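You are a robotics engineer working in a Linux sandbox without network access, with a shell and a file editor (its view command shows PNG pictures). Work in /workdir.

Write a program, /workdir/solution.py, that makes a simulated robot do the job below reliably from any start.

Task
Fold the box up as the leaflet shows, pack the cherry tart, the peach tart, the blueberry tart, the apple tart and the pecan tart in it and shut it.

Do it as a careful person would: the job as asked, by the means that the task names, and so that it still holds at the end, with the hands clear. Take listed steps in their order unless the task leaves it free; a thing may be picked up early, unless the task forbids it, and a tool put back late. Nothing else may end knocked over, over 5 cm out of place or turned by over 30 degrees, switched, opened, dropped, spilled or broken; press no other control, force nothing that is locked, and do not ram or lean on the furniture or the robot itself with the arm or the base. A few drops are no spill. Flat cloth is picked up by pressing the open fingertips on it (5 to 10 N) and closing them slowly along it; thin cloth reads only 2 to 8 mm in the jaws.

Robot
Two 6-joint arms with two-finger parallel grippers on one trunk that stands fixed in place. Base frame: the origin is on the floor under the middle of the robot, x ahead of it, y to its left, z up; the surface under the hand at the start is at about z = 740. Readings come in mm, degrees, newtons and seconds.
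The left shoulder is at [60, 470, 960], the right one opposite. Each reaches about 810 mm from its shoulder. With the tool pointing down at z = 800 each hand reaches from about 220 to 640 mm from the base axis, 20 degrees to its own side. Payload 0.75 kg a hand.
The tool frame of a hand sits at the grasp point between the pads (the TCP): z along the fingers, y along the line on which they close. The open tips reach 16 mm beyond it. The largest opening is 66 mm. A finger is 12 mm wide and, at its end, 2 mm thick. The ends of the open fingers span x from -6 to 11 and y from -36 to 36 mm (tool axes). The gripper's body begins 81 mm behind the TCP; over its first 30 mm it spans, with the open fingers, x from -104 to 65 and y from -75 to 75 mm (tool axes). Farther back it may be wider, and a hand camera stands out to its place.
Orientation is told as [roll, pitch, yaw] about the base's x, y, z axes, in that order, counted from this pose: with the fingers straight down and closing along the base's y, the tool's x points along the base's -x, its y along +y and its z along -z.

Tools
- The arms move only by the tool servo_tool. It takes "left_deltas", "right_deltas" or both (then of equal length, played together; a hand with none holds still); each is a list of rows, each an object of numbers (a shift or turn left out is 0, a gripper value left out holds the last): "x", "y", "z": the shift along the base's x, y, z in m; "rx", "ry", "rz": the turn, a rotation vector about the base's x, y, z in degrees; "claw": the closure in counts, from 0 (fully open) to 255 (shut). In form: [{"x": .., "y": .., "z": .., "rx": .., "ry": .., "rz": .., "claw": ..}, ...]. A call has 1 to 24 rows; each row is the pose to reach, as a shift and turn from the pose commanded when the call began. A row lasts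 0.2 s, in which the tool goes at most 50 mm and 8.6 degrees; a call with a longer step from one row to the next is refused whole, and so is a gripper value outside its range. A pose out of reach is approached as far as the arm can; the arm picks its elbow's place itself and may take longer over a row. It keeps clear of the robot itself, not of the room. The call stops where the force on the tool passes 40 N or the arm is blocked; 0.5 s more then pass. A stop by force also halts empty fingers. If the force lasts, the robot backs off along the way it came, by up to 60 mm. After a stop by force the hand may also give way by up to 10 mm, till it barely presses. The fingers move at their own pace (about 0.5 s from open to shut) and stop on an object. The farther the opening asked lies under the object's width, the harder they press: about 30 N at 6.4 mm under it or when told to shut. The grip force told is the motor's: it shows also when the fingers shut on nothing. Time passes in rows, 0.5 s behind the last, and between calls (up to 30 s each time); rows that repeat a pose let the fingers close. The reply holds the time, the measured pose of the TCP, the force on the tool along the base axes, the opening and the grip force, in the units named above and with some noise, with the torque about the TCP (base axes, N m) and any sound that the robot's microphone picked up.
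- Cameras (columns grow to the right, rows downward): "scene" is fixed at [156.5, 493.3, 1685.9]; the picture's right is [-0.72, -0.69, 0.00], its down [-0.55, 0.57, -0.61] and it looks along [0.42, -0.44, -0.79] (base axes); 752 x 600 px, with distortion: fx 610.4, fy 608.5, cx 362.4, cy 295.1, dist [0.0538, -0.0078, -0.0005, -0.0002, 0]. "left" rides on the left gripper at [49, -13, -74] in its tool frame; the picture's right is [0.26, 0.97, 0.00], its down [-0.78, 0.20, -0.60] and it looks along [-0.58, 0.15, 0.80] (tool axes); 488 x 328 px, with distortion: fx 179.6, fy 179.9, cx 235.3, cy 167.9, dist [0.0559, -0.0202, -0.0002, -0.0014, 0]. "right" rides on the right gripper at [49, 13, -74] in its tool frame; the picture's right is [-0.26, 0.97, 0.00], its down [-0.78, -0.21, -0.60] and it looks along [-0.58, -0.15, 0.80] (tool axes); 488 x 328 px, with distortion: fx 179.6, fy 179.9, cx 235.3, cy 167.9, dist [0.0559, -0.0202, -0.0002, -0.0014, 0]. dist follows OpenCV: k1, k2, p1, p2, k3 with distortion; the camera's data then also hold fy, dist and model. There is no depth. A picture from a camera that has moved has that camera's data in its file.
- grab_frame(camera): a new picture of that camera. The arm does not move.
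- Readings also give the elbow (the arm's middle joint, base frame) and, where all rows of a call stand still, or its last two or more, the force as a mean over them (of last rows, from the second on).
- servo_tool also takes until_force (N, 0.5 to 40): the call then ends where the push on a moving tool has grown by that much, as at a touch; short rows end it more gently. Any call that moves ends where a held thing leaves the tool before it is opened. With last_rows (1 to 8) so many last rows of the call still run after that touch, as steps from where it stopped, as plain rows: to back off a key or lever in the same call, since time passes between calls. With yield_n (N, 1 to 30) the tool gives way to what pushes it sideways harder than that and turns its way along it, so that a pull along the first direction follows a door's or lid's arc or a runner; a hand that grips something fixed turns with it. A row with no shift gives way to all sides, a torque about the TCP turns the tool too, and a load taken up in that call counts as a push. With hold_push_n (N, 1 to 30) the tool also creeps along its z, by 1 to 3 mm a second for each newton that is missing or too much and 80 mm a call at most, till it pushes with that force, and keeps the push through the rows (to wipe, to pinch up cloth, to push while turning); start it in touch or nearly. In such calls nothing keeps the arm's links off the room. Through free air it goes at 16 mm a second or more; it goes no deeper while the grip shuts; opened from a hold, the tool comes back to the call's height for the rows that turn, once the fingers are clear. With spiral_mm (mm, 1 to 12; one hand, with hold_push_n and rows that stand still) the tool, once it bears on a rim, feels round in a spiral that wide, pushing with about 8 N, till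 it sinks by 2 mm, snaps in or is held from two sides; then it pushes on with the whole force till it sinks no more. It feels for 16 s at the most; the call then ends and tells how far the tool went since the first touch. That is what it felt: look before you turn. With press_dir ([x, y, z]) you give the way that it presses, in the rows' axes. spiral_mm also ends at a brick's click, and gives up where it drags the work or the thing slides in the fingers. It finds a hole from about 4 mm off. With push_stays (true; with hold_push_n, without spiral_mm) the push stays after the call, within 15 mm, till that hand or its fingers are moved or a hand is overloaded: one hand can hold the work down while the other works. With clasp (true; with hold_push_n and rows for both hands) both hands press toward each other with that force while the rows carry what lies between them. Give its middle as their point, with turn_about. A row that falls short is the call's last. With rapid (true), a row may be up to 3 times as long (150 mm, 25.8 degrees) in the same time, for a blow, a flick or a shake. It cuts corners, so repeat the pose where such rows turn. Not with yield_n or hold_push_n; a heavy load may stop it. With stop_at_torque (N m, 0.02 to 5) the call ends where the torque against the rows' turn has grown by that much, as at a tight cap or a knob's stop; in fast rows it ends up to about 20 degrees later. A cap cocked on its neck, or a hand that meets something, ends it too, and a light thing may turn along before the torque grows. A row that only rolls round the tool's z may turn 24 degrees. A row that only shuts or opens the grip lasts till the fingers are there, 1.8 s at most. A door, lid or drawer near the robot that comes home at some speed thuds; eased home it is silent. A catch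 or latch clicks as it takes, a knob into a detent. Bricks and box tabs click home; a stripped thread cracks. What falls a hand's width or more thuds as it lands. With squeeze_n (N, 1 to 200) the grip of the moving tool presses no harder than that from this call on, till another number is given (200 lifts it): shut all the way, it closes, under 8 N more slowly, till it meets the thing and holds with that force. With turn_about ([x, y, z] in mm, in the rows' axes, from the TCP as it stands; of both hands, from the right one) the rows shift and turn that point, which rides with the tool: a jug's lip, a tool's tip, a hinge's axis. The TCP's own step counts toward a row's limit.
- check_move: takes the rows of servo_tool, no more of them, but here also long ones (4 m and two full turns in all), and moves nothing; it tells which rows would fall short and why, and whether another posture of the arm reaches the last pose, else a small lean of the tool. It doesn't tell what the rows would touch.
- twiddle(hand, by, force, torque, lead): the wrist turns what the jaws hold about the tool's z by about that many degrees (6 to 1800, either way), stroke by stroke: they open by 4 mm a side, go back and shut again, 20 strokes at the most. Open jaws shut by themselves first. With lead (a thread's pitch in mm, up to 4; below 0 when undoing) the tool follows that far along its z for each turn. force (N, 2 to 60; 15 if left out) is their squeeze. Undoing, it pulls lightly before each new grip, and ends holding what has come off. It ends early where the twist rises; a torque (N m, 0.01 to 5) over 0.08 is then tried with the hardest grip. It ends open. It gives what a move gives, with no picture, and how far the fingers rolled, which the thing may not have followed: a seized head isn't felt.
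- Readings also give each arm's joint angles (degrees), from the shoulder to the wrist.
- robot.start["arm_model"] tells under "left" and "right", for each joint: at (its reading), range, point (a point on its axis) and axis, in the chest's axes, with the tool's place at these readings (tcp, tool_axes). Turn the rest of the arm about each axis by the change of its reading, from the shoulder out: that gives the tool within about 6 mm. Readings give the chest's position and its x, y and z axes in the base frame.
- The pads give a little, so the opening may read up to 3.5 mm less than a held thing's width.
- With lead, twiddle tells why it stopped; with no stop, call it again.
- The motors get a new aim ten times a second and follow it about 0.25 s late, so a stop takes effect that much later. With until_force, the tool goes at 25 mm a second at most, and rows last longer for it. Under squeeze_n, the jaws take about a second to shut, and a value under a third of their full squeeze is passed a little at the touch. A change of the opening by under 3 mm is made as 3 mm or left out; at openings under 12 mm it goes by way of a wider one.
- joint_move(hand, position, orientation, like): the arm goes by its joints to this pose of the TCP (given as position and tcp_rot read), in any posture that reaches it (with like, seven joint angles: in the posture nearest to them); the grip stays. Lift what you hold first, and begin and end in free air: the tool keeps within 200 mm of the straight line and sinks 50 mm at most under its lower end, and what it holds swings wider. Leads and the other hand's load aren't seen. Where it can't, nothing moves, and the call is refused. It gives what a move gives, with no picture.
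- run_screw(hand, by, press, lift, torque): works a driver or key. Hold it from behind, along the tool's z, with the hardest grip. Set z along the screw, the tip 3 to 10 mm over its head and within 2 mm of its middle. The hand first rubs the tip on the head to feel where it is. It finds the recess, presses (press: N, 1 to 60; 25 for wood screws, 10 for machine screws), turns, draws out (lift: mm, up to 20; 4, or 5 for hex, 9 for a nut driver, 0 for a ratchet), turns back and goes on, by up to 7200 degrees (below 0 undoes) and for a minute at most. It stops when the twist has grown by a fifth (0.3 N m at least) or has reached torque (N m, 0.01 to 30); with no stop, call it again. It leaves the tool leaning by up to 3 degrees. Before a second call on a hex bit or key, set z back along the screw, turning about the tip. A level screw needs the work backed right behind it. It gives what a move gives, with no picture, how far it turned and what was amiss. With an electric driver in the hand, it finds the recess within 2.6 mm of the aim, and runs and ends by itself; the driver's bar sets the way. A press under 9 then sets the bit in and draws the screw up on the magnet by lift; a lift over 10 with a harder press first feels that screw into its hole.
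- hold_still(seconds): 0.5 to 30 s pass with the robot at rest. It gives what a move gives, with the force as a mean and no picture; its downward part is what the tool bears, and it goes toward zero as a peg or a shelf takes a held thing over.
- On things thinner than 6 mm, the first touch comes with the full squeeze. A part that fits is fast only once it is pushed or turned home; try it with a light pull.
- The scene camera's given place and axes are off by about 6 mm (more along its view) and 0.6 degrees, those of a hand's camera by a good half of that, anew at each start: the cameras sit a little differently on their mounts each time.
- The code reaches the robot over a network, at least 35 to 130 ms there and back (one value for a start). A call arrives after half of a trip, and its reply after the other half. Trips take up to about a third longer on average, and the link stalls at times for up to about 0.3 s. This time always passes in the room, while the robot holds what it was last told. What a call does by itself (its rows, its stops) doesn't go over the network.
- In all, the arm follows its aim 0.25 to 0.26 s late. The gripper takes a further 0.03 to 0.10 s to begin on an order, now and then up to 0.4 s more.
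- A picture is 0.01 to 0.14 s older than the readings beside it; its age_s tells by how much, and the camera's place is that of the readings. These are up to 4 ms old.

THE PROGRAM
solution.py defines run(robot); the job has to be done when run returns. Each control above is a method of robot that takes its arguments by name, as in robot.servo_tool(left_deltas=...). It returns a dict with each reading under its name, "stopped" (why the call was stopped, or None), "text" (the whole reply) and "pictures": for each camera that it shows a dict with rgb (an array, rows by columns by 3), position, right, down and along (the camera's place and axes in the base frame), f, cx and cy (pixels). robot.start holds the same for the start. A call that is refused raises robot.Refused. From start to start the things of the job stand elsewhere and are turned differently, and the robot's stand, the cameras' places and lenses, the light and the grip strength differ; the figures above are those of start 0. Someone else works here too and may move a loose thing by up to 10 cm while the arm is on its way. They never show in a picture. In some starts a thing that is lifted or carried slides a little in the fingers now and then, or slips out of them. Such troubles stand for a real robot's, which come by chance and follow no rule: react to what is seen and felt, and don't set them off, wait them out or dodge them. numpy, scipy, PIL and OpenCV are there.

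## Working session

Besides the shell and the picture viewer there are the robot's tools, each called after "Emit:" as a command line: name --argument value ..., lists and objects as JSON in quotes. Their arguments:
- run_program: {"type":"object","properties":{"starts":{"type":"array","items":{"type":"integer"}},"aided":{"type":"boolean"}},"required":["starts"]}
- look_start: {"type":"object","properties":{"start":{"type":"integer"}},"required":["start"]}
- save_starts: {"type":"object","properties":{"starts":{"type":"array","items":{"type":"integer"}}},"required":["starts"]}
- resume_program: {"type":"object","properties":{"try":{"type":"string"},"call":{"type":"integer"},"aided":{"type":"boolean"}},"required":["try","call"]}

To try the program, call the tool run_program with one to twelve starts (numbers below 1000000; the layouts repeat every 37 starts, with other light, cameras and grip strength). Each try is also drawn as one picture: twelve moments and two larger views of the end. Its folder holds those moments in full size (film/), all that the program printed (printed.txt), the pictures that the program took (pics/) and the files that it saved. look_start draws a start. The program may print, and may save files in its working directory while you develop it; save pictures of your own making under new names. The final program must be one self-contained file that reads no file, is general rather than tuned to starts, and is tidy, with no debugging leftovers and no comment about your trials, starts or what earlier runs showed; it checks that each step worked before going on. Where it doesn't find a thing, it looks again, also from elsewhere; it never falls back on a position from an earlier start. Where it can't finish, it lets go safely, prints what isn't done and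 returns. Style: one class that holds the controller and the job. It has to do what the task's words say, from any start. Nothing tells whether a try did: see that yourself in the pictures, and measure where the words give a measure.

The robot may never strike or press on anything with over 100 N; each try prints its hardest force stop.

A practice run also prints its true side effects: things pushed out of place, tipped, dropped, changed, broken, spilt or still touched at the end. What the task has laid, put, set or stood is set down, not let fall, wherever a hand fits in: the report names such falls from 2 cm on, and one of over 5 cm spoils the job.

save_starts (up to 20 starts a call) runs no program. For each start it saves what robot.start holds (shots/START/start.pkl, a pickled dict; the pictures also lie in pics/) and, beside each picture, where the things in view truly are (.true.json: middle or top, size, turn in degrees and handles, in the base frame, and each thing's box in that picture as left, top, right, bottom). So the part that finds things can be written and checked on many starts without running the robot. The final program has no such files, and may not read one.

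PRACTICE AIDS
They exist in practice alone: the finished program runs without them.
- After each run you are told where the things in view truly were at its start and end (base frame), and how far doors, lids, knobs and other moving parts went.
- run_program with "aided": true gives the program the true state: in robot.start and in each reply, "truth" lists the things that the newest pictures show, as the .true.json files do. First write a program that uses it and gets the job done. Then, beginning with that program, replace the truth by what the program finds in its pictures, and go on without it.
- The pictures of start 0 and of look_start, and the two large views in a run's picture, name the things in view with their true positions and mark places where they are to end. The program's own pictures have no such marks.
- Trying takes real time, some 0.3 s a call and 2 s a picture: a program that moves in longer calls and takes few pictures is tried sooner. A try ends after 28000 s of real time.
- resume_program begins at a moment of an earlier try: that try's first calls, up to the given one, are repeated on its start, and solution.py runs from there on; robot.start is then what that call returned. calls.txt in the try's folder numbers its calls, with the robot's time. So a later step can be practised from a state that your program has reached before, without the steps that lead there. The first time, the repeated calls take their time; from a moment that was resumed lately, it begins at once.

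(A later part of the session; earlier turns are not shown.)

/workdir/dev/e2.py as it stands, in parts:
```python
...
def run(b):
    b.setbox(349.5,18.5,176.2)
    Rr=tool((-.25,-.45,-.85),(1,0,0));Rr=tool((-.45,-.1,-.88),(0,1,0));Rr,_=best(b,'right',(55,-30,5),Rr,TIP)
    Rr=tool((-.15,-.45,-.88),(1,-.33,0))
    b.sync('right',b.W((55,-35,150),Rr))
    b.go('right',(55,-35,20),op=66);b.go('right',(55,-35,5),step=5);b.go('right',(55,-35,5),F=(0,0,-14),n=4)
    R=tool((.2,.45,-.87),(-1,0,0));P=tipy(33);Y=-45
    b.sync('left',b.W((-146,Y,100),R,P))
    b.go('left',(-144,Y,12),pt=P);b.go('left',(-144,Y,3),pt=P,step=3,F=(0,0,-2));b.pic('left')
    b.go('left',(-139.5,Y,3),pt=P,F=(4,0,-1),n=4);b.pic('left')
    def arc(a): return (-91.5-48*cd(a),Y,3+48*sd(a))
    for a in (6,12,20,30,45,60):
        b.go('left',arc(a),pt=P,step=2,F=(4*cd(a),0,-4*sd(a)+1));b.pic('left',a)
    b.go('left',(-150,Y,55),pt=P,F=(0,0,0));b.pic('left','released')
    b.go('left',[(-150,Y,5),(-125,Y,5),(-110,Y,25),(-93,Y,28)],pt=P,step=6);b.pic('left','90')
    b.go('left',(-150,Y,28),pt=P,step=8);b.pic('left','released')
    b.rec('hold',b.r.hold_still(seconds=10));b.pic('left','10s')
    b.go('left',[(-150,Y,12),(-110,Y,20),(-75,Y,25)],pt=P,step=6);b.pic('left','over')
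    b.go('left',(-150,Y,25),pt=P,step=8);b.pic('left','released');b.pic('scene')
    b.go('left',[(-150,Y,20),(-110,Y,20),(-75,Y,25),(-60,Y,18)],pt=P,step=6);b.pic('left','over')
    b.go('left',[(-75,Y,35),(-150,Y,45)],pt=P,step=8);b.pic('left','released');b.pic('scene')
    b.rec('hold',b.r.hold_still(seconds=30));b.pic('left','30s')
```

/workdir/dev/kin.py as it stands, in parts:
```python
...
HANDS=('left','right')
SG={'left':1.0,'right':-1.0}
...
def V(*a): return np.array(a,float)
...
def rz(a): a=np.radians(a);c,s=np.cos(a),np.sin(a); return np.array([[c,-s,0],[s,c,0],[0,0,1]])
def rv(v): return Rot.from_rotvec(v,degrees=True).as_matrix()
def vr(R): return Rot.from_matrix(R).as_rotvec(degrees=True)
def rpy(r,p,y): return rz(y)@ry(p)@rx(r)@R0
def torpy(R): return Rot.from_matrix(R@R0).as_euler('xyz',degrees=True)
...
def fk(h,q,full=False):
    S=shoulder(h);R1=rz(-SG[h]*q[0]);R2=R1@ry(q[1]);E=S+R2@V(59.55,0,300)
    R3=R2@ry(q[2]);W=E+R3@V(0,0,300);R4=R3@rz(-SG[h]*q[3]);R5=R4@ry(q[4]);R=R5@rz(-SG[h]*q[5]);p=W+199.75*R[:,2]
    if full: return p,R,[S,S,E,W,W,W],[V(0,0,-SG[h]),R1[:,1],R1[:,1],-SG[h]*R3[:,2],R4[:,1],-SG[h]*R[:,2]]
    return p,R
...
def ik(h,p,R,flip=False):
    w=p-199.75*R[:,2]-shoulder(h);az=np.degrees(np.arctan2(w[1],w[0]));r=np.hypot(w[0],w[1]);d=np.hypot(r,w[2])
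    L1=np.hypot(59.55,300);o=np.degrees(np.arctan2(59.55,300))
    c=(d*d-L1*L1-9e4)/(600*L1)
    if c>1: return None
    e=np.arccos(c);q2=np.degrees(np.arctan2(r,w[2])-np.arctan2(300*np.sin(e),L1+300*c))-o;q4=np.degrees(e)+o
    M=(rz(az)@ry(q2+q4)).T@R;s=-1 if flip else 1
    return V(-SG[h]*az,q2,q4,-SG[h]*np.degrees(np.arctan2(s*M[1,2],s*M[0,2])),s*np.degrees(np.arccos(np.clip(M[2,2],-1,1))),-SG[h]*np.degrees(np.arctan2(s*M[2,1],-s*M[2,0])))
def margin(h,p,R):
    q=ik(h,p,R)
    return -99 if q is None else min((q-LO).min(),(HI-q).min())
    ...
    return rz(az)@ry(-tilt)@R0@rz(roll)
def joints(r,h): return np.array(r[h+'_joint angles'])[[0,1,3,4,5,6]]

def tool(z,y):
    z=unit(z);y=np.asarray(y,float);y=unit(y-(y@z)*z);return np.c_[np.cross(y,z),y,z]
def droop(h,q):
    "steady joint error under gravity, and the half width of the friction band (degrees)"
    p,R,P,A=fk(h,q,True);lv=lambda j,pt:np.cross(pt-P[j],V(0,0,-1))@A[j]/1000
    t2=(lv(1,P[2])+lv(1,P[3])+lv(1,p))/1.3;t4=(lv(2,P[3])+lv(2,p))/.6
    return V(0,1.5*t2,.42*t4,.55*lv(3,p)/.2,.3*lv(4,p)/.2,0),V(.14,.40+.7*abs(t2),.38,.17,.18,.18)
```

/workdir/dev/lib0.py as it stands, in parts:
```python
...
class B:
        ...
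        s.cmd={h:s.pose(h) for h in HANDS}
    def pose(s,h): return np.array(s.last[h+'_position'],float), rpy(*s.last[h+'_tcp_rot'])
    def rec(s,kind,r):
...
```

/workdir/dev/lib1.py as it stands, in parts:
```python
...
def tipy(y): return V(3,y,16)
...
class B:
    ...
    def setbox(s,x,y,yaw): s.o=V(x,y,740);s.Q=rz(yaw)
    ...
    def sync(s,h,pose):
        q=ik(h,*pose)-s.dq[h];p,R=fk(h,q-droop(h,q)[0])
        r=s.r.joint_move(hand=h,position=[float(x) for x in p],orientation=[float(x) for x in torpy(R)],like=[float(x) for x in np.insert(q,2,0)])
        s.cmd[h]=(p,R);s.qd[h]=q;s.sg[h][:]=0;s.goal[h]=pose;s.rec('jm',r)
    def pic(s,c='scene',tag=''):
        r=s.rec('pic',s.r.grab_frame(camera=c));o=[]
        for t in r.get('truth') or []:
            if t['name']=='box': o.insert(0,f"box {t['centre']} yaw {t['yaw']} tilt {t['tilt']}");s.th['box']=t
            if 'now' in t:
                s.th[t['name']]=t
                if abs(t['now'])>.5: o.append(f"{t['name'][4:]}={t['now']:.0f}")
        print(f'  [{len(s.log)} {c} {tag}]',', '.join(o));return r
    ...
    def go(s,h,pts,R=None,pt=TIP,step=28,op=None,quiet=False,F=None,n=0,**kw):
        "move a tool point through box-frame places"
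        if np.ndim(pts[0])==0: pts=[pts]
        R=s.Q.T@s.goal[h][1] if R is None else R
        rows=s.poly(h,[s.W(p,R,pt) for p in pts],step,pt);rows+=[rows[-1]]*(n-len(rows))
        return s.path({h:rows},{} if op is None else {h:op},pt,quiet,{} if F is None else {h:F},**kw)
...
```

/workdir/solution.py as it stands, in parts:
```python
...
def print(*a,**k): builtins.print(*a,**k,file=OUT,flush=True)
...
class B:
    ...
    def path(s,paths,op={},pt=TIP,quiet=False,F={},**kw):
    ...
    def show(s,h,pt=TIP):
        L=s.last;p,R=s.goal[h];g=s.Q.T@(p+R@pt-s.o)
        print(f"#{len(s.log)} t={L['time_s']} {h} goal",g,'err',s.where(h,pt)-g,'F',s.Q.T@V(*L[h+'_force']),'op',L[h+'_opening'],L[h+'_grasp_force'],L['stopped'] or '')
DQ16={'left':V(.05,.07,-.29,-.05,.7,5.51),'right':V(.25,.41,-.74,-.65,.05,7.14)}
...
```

Emit:
run_program --starts '[16]' --aided true

```text
start 16: the program ran to its end; ended at 0 s after 1 calls; force stops 0; side effects: none; picture: runs/009_start16/film.png
truly, at the start (base frame, mm): box middle [349.0, 18.0, 741.0], turned 176.0 degrees; cherry tart middle [596.0, -591.0, 760.0], turned 21.0 degrees; box inside top [349.0, 17.0, 743.0], turned 176.0 degrees; peach tart middle [568.0, -506.0, 760.0], turned 61.0 degrees; blueberry tart middle [531.0, -424.0, 760.0], turned 101.0 degrees; apple tart middle [508.0, 412.0, 760.0], turned 141.0 degrees; pecan tart middle [471.0, 499.0, 760.0], turned -179.0 degrees; box front wall middle [357.0, 139.0, 741.0], turned to -0.0 degrees (shut 90.0, open 0.0); box wall top middle [359.0, 166.0, 741.0], turned to -0.0 degrees (shut 90.0, open 0.0); box inner wall middle [361.0, 193.0, 741.0], turned to 0.0 degrees (shut 90.0, open 0.0); box right front ear middle [242.0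, 149.0, 741.0], turned to -0.0 degrees (shut 90.0, open 0.0); box right side middle [233.0, 26.0, 741.0], turned to 0.0 degrees (shut 90.0, open 0.0); box left front ear middle [472.0, 133.0, 741.0], turned to -0.0 degrees (shut 90.0, open 0.0); box left side middle [464.0, 10.0, 741.0], turned to 0.0 degrees (shut 90.0, open 0.0); box back wall middle [340.0, -102.0, 741.0], turned to -0.0 degrees (shut 90.0, open 0.0); box lid flap middle [325.0, -328.0, 741.0], turned to 0.0 degrees (shut 90.0, open 0.0)
truly, at the end (base frame, mm): box middle [349.0, 18.0, 741.0], turned 176.0 degrees; cherry tart middle [596.0, -591.0, 760.0], turned 21.0 degrees; box inside top [349.0, 17.0, 743.0], turned 176.0 degrees; peach tart middle [568.0, -506.0, 760.0], turned 61.0 degrees; blueberry tart middle [531.0, -424.0, 760.0], turned 101.0 degrees; apple tart middle [508.0, 412.0, 760.0], turned 141.0 degrees; pecan tart middle [471.0, 499.0, 760.0], turned -179.0 degrees; box front wall middle [357.0, 139.0, 741.0], turned to -0.0 degrees (shut 90.0, open 0.0); box wall top middle [359.0, 166.0, 741.0], turned to -0.0 degrees (shut 90.0, open 0.0); box inner wall middle [361.0, 193.0, 741.0], turned to 0.0 degrees (shut 90.0, open 0.0); box right front ear middle [242.0, 149.0, 741.0], turned to -0.0 degrees (shut 90.0, open 0.0); box right side middle [233.0, 26.0, 741.0], turned to 0.0 degrees (shut 90.0, open 0.0); box left front ear middle [472.0, 133.0, 741.0], turned to -0.0 degrees (shut 90.0, open 0.0); box left side middle [464.0, 10.0, 741.0], turned to 0.0 degrees (shut 90.0, open 0.0); box back wall middle [340.0, -102.0, 741.0], turned to -0.0 degrees (shut 90.0, open 0.0); box lid flap middle [325.0, -328.0, 741.0], turned to 0.0 degrees (shut 90.0, open 0.0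)
truly, parts that move: box front wall turns from 90 (shut) to 0 (open) degrees: -0 at the start, -0 to -0 on the way, -0 at the end; box wall top turns from 90 (shut) to 0 (open) degrees: -0 at the start, -0 to -0 on the way, -0 at the end; box inner wall turns from 90 (shut) to 0 (open) degrees: 0 at the start, 0 to 0 on the way, 0 at the end; box right front ear turns from 90 (shut) to 0 (open) degrees: -0 at the start, -0 to -0 on the way, -0 at the end; box right side turns from 90 (shut) to 0 (open) degrees: 0 at the start, 0 to 0 on the way, 0 at the end; box left front ear turns from 90 (shut) to 0 (open) degrees: -0 at the start, -0 to -0 on the way, -0 at the end; box left side turns from 90 (shut) to 0 (open) degrees: 0 at the start, 0 to 0 on the way, 0 at the end; box back wall turns from 90 (shut) to 0 (open) degrees: -0 at the start, -0 to -0 on the way, -0 at the end
```

```bash
cd /workdir; cat $(ls -d runs/* | tail -1)/out.txt | sed 's/ op .*//; s/tilt 0//'
```

```text
Traceback (most recent call last):
  File "solution.py", line 189, in run
    try: f(b)
         ~^^^
  File "solution.py", line 206, in run
    b.sync('right',b.W((55,-35,150),Rr))
    ~~~~~~^^^^^^^^^^^^^^^^^^^^^^^^^^^^^^
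  File "solution.py", line 129, in sync
    r=s.r.joint_move(hand=h,position=[float(x) for x in p],orientation=[float(x) for x in torpy(R)],like=[float(x) for x in np.insert(q,2,0)])
Refused: it found no way there; nothing moved
```

```bash
cd /workdir; cat > tools/dry.py <<'E'
"dry run of solution.py on an ideal robot: reach, row limits, clearances"
import sys,pickle,os,numpy as np
src=open('/workdir/solution.py').read();st=int(sys.argv[1]) if len(sys.argv)>1 else 16
start=pickle.load(open(f'/workdir/shots/{st}/start.pkl','rb'))
os.makedirs('/tmp/dry',exist_ok=True);os.chdir('/tmp/dry');G={};exec(compile(src,'solution.py','exec'),G)
exec(open('/workdir/dev/kin.py').read())
from scipy.spatial import cKDTree
def boxpts(lo,hi,d=12):
    ax=[np.linspace(a,b,max(2,int((b-a)/d)+2)) for a,b in zip(lo,hi)];P=np.stack(np.meshgrid(*ax),-1).reshape(-1,3)
    return P[((P==lo)|(P==hi)).any(1)]
def hand(h,op):
    P=[boxpts((-32,-75,-115),(32,75,-78)),boxpts((-25,-25,-200),(25,25,-115)),boxpts((-112,-25,-125),(-60,25,-80)),boxpts((-60,-15,-140),(-25,15,-110)),boxpts((38,-12-13*SG[h],-95),(65,12-13*SG[h],-72))]
    for s in (-1,1):
        for t in np.linspace(0,1,14):
            for x in (-2-16*t,3,8+20*t):
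                for y in (0,2+26*t): P.append([[x,s*(op/2+y),16-75*t]])
    return np.vstack(P)
class Mock:
    Refused=RuntimeError
    def __init__(s):
        s.start=start;s.c={h:fk(h,joints(start,h)) for h in HANDS};s.op={h:66 for h in HANDS};s.t=0;s.n=0
    def rep(s):
        r=dict(stopped=None,text='',time_s=round(s.t,1),pictures={},truth=[])
        for h in HANDS:
            q=ik(h,*s.c[h]);q=q+droop(h,q)[0];p,R=fk(h,q)
            r.update({h+'_joint angles':list(np.insert(q,2,0)),h+'_position':list(p),h+'_tcp_rot':list(torpy(R)),h+'_force':[0,0,0],h+'_opening':s.op[h],h+'_grasp_force':0})
        return r
    def chk(s):
        W={}
        for h in HANDS:
            p,R=s.c[h];q=ik(h,p,R)
            if q is None or margin(h,p,R)<0: print(s.n,'UNREACHABLE',h,q);return
            _,_,P,_=fk(h,q,True);W[h]=np.vstack([hand(h,s.op[h])@R.T+p,np.linspace(P[2],P[3],20)])
            loc=hand(h,s.op[h]);z=(loc@R.T+p)[loc[:,2]<-50,2].min()-740
            s.worst['z'+h[0]]=min(s.worst.get('z'+h[0],999),round(z));s.worst['m'+h[0]]=min(s.worst.get('m'+h[0],999),round(margin(h,p,R)))
        s.worst['gap']=min(s.worst.get('gap',999),round(cKDTree(W['left']).query(W['right'])[0].min()))
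    def done(s):
        w=s.worst
        if w and (w['gap']<25 or min(w['zl'],w['zr'])<5 or min(w['ml'],w['mr'])<2): print(s.n,w)
        return s.rep()
    def joint_move(s,hand,position,orientation,like=None):
        s.n+=1;s.worst={};s.c[hand]=(V(*position),rpy(*orientation));s.chk();s.t+=2;print(s.n,'jm',hand,ik(hand,*s.c[hand]));return s.done()
    def servo_tool(s,left_deltas=None,right_deltas=None,**kw):
        s.n+=1;s.worst={};c0=dict(s.c);D={h:d for h,d in (('left',left_deltas),('right',right_deltas)) if d}
        for i in range(len(list(D.values())[0])):
            for h,d in D.items():
                g=lambda *k:V(*[d[i].get(x,0) for x in k]);new=(c0[h][0]+1000*g('x','y','z'),rv(g('rx','ry','rz'))@c0[h][1])
                if np.linalg.norm(new[0]-s.c[h][0])>50 or np.linalg.norm(vr(new[1]@s.c[h][1].T))>8.6: print(s.n,'ROW TOO LONG',h,i)
                s.c[h]=new
                if 'claw' in d[i]: s.op[h]=66*(1-d[i]['claw']/255)
            s.chk();s.t+=.2
        s.t+=.6;return s.done()
    def hold_still(s,seconds): s.n+=1;s.t+=seconds;return s.rep()
    def grab_frame(s,camera): s.n+=1;return dict(pictures={},truth=[],text='')
m=Mock();G['run'](m);print('calls',m.n,'time',round(m.t))
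if os.path.exists('out.txt'):
    t=open('out.txt').read()
    if 'Traceback' in t: print(t[t.index('Traceback'):][-500:])
E
python3 tools/dry.py
```

```text
1 jm right [ 65.1  27.6  82.5   2.4  39.9 -10.7]
1 {'zl': 289, 'ml': 40, 'zr': 211, 'mr': 42, 'gap': 3}
2 {'zl': 289, 'ml': 40, 'zr': 71, 'mr': 28, 'gap': 5}
5 jm left [ 35.   47.6  55.2  30.9  73.  -75.4]
31 {'zl': 69, 'ml': 13, 'zr': 36, 'mr': 25, 'gap': 21}
36 {'zl': 77, 'ml': 13, 'zr': 36, 'mr': 25, 'gap': 8}
38 {'zl': 90, 'ml': 16, 'zr': 36, 'mr': 25, 'gap': 17}
calls 42 time 83
```

```bash
cd /workdir; python3 - <<'E'
s=open('dev/e2.py').read()
s=s.replace("    b.sync('left',b.W((-146,Y,100),R,P))\n","").replace("    b.sync('right',b.W((55,-35,150),Rr))","    b.sync('left',b.W((-146,-45,100),tool((.2,.45,-.87),(-1,0,0)),tipy(33)));b.sync('right',b.W((65,-35,150),Rr))").replace("(55,-35,","(65,-35,").replace("Rr=tool((-.15,-.45,-.88),(1,-.33,0))","Rr=tool((-.3,-.45,-.85),(1,-.66,0))")
open('dev/e2.py','w').write(s)
E
cat dev/kin.py dev/vis.py dev/lib1.py dev/e2.py > solution.py; python3 tools/dry.py
```

```text
1 jm left [ 35.   47.6  55.2  30.9  73.  -75.4]
2 jm right [ 69.9  25.9  87.  -15.7  35.2  21.1]
36 {'zl': 77, 'ml': 13, 'zr': 32, 'mr': 26, 'gap': 17}
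38 {'zl': 90, 'ml': 16, 'zr': 32, 'mr': 26, 'gap': 24}
calls 42 time 83
```

Emit:
run_program --starts '[16]' --aided true

```text
start 16: the program ran to its end; ended at 87 s after 42 calls; force stops 0; side effects: tart box is still touched; tart box right side is still touched; picture: runs/010_start16/film.png
truly, at the start (base frame, mm): box middle [349.0, 18.0, 741.0], turned 176.0 degrees; cherry tart middle [596.0, -591.0, 760.0], turned 21.0 degrees; box inside top [349.0, 17.0, 743.0], turned 176.0 degrees; peach tart middle [568.0, -506.0, 760.0], turned 61.0 degrees; blueberry tart middle [531.0, -424.0, 760.0], turned 101.0 degrees; apple tart middle [508.0, 412.0, 760.0], turned 141.0 degrees; pecan tart middle [471.0, 499.0, 760.0], turned -179.0 degrees; box front wall middle [357.0, 139.0, 741.0], turned to -0.0 degrees (shut 90.0, open 0.0); box wall top middle [359.0, 166.0, 741.0], turned to -0.0 degrees (shut 90.0, open 0.0); box inner wall middle [361.0, 193.0, 741.0], turned to 0.0 degrees (shut 90.0, open 0.0); box right front ear middle [242.0, 149.0, 741.0], turned to -0.0 degrees (shut 90.0, open 0.0); box right side middle [233.0, 26.0, 741.0], turned to 0.0 degrees (shut 90.0, open 0.0); box left front ear middle [472.0, 133.0, 741.0], turned to -0.0 degrees (shut 90.0, open 0.0); box left side middle [464.0, 10.0, 741.0], turned to 0.0 degrees (shut 90.0, open 0.0); box back wall middle [340.0, -102.0, 741.0], turned to -0.0 degrees (shut 90.0, open 0.0); box lid flap middle [325.0, -328.0, 741.0], turned to 0.0 degrees (shut 90.0, open 0.0)
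truly, at the end (base frame, mm): box middle [343.0, 23.0, 741.0], turned 178.0 degrees; cherry tart middle [596.0, -591.0, 760.0], turned 21.0 degrees; box inside top [343.0, 22.0, 743.0], turned 178.0 degrees; peach tart middle [568.0, -506.0, 760.0], turned 61.0 degrees; blueberry tart middle [531.0, -424.0, 760.0], turned 101.0 degrees; apple tart middle [508.0, 412.0, 760.0], turned 141.0 degrees; pecan tart middle [471.0, 499.0, 760.0], turned -179.0 degrees; box right side middle [228.0, 27.0, 741.0], turned to -0.0 degrees (shut 90.0, open 0.0); box left side middle [447.0, 20.0, 762.0], turned to 58.3 degrees (shut 90.0, open 0.0); box left front ear middle [451.0, 143.0, 762.0], turned to 0.0 degrees (shut 90.0, open 0.0); box right front ear middle [231.0, 149.0, 742.0], turned to 0.0 degrees (shut 90.0, open 0.0); box front wall middle [347.0, 144.0, 742.0], turned to 0.2 degrees (shut 90.0, open 0.0); box wall top middle [348.0, 171.0, 742.0], turned to -0.0 degrees (shut 90.0, open 0.0); box right back ear middle [224.0, -93.0, 742.0], turned to 0.0 degrees (shut 90.0, open 0.0); box inner wall middle [348.0, 198.0, 742.0], turned to -0.0 degrees (shut 90.0, open 0.0); box back wall middle [340.0, -97.0, 742.0], turned to 0.1 degrees (shut 90.0, open 0.0)
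truly, parts that move: box front wall turns from 90 (shut) to 0 (open) degrees: -0 at the start, -0 to 0.2 on the way, 0.2 at the end; box wall top turns from 90 (shut) to 0 (open) degrees: -0 at the start, -0 to -0 on the way, -0 at the end; box inner wall turns from 90 (shut) to 0 (open) degrees: 0 at the start, 0 to 0 on the way, -0 at the end; box right front ear turns from 90 (shut) to 0 (open) degrees: -0 at the start, -0 to -0 on the way, 0 at the end; box right side turns from 90 (shut) to 0 (open) degrees: 0 at the start, 0 to 0 on the way, -0 at the end; box left front ear turns from 90 (shut) to 0 (open) degrees: -0 at the start, -0 to -0 on the way, 0 at the end; box left side turns from 90 (shut) to 0 (open) degrees: 0 at the start, 0 to 116.9 on the way, 58.3 at the end; box back wall turns from 90 (shut) to 0 (open) degrees: -0 at the start, -0 to 0.2 on the way, 0.1 at the end
```

```bash
cd /workdir; cat $(ls -d runs/* | tail -1)/out.txt | sed 's/ op .*//; s/tilt 0//'
```

```text
#3 t=5.9 right goal [ 65. -35.  20.] err [ 1.3 -0.4  3. ] F [-1.  -0.5  0.9]
#4 t=7.2 right goal [ 65. -35.   5.] err [ 0.4 -1.3  2.1] F [1.7 5.3 3.9]
#5 t=8.6 right goal [ 65. -35.   5.] err [ 0.7 -0.9  1. ] F [-1.  -6.7 14. ]
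#6 t=10.0 left goal [-144.  -45.   12.] err [-0.1  0.1  1.5] F [-1.9  0.9  0.7]
#7 t=11.2 left goal [-144.  -45.    3.] err [ 1.4 -0.6  0.8] F [ 5.1 -4.   5.6]
  [8 left ] box [349.0, 19.0, 741.0] yaw 176.0 
#9 t=12.7 left goal [-139.5  -45.     3. ] err [3.3 3.6 1.1] F [-11.    0.5  -2.5]
  [10 left ] box [347.0, 19.0, 741.0] yaw 176.0 
#11 t=14.1 left goal [-139.2  -45.     8. ] err [19.1 14.5 -1.8] F [-9.5  5.5 -2.1]
  [12 left 6] box [347.0, 19.0, 741.0] yaw 176.0 
#13 t=15.4 left goal [-138.5  -45.    13. ] err [20.8 13.4 -6.8] F [-8.4  5.4 -4.1]
  [14 left 12] box [347.0, 19.0, 741.0] yaw 176.0 
#15 t=16.9 left goal [-136.6  -45.    19.4] err [20.2 12.1 -6.3] F [-8.9  5.5 -3.8]
  [16 left 20] box [347.0, 19.0, 741.0] yaw 176.0 
#17 t=18.7 left goal [-133.1  -45.    27. ] err [18.9 10.7 -7. ] F [-8.9  6.5 -4.5]
  [18 left 30] box [347.0, 19.0, 741.0] yaw 176.0 
#19 t=20.8 left goal [-125.4  -45.    36.9] err [15.5  8.3 -8.6] F [-9.   5.9 -2.6]
  [20 left 45] box [347.0, 19.0, 741.0] yaw 176.0 
#21 t=22.9 left goal [-115.5  -45.    44.6] err [12.5  4.5 -9.8] F [-8.8  5.7 -3.4]
  [22 left 60] box [347.0, 19.0, 741.0] yaw 176.0 
#23 t=24.0 left goal [-150.  -45.   55.] err [ 0.6  1.4 -0. ] F [ 9.1 -5.4  1.6]
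  [24 left released] box [347.0, 19.0, 741.0] yaw 176.0 
#25 t=29.2 left goal [-93. -45.  28.] err [ 0.6  0.1 -2.5] F [-8.   4.6 -2.9]
  [26 left 90] box [343.0, 23.0, 741.0] yaw 178.0 , left side=12
#27 t=31.5 left goal [-150.  -45.   28.] err [-0.2 -0.1  1.1] F [ 9.8 -4.2  1. ]
  [28 left released] box [343.0, 23.0, 741.0] yaw 178.0 , left side=12
  [30 left 10s] box [343.0, 23.0, 741.0] yaw 178.0 , left side=12
#31 t=46.1 left goal [-75. -45.  25.] err [-12.8  -3.8   5.8] F [-13.6   3.8  -1.4]
  [32 left over] box [343.0, 24.0, 741.0] yaw 178.0 , left side=83
#33 t=48.9 left goal [-150.  -45.   25.] err [ 0.1 -0.1  0.8] F [ 9.9 -4.7  1.3]
  [34 left released] box [343.0, 24.0, 741.0] yaw 178.0 , left side=40
  [35 scene ] box [343.0, 24.0, 741.0] yaw 178.0 , left side=40
#36 t=53.1 left goal [-60. -45.  18.] err [-12.7  -2.1   7.4] F [-14.8   6.7  -0.8]
  [37 left over] box [343.0, 24.0, 741.0] yaw 178.0 , left side=117
#38 t=56.5 left goal [-150.  -45.   45.] err [1.6 0.4 0.7] F [ 8.8 -5.1  1.5]
  [39 left released] box [343.0, 24.0, 741.0] yaw 178.0 , left side=58
  [40 scene ] box [343.0, 24.0, 741.0] yaw 178.0 , left side=58
  [42 left 30s] box [343.0, 23.0, 741.0] yaw 178.0 , left side=58
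```

```bash
cd /workdir
cat >> dev/lib1.py <<'E'
def low(R,y):
    "lowest corner of the tip of the finger whose inner face is at y, as (tool point on inner edge, height of it at touch)"
    c=[V(x,y+np.sign(y)*t,16) for x in (-2,8) for t in (0,2)];z=[(R@p)[2] for p in c];k=int(np.argmin(z))
    p=V(c[k][0] if abs(R[2,0])>.08 else 3,y,16);return p,(R@p)[2]-z[k]
PIV={'left side':(-91.5,0),'right side':(91.5,0),'front wall':(0,-96.5),'back wall':(0,96.5)}
def refit(b,r):
    T={t['name'][4:]:t for t in r.get('truth') or []};A=[];Bq=[]
    if '' in T: A.append((0,0));Bq.append(T['']['centre'][:2])
    for n,p in PIV.items():
        if n in T: A.append(p);Bq.append(T[n]['pivot'][:2])
    if len(A)<2: return
    A=np.array(A,float);Bq=np.array(Bq);a=A-A.mean(0);c=Bq-Bq.mean(0)
    yaw=np.degrees(np.arctan2((a[:,0]*c[:,1]-a[:,1]*c[:,0]).sum(),(a*c).sum()));o=Bq.mean(0)-rz(yaw)[:2,:2]@A.mean(0);b.setbox(o[0],o[1],yaw)
E
cat > dev/e2.py <<'E'
@wrap
def run(b):
    b.setbox(349.5,18.5,176.2);Y=-80
    b.sync('left',b.W((-146,Y,100),tool((.2,.45,-.87),(-1,0,0)),tipy(33)))
    Rr=tool((-.3,-.4,-.87),(1,-.75,0));H=(55,-40)
    b.sync('right',b.W((*H,150),Rr))
    b.go('right',(*H,20),op=66,quiet=True);b.go('right',(*H,5),step=5,quiet=True);b.go('right',(*H,5),F=(0,0,-20),n=4)
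    for al,be,Fx,Fz in ((0,8,2,3),(0,8,4,3),(10,15,2,3),(10,15,4,3),(20,25,2,3),(20,25,4,6),(12,25,2,6),(30,35,3,3),(-10,5,3,3),(5,35,3,3)):
        print('==',al,be,Fx,Fz)
        R=tool((np.tan(np.radians(al)),np.tan(np.radians(be)),-1),(-1,0,0));P,z0=low(R,33)
        b.go('left',(-144,Y,14),R,P,quiet=True);b.go('left',(-143,Y,z0),pt=P,step=3,F=(0,0,-Fz),quiet=True)
        b.go('left',(-139.8,Y,z0),pt=P,F=(Fx,0,-Fz),n=4)
        b.go('left',(-139.5,Y,z0+7),pt=P,step=1.5,F=(Fx,0,0));refit(b,b.pic('left'))
        b.go('left',(-150,Y,14),pt=P,F=(0,0,0),quiet=True,step=6);refit(b,b.pic('left','released'))
E
cat dev/kin.py dev/vis.py dev/lib1.py dev/e2.py > solution.py; python3 tools/dry.py
```

```text
1 jm left [ 31.8  43.5  63.2  31.4  71.4 -80.2]
2 jm right [ 69.3  28.7  81.2 -14.6  41.1  22. ]
63 {'zl': 49, 'ml': 20, 'zr': 24, 'mr': 23, 'gap': 23}
64 {'zl': 67, 'ml': 23, 'zr': 24, 'mr': 23, 'gap': 16}
65 {'zl': 69, 'ml': 23, 'zr': 24, 'mr': 23, 'gap': 16}
calls 75 time 79
```

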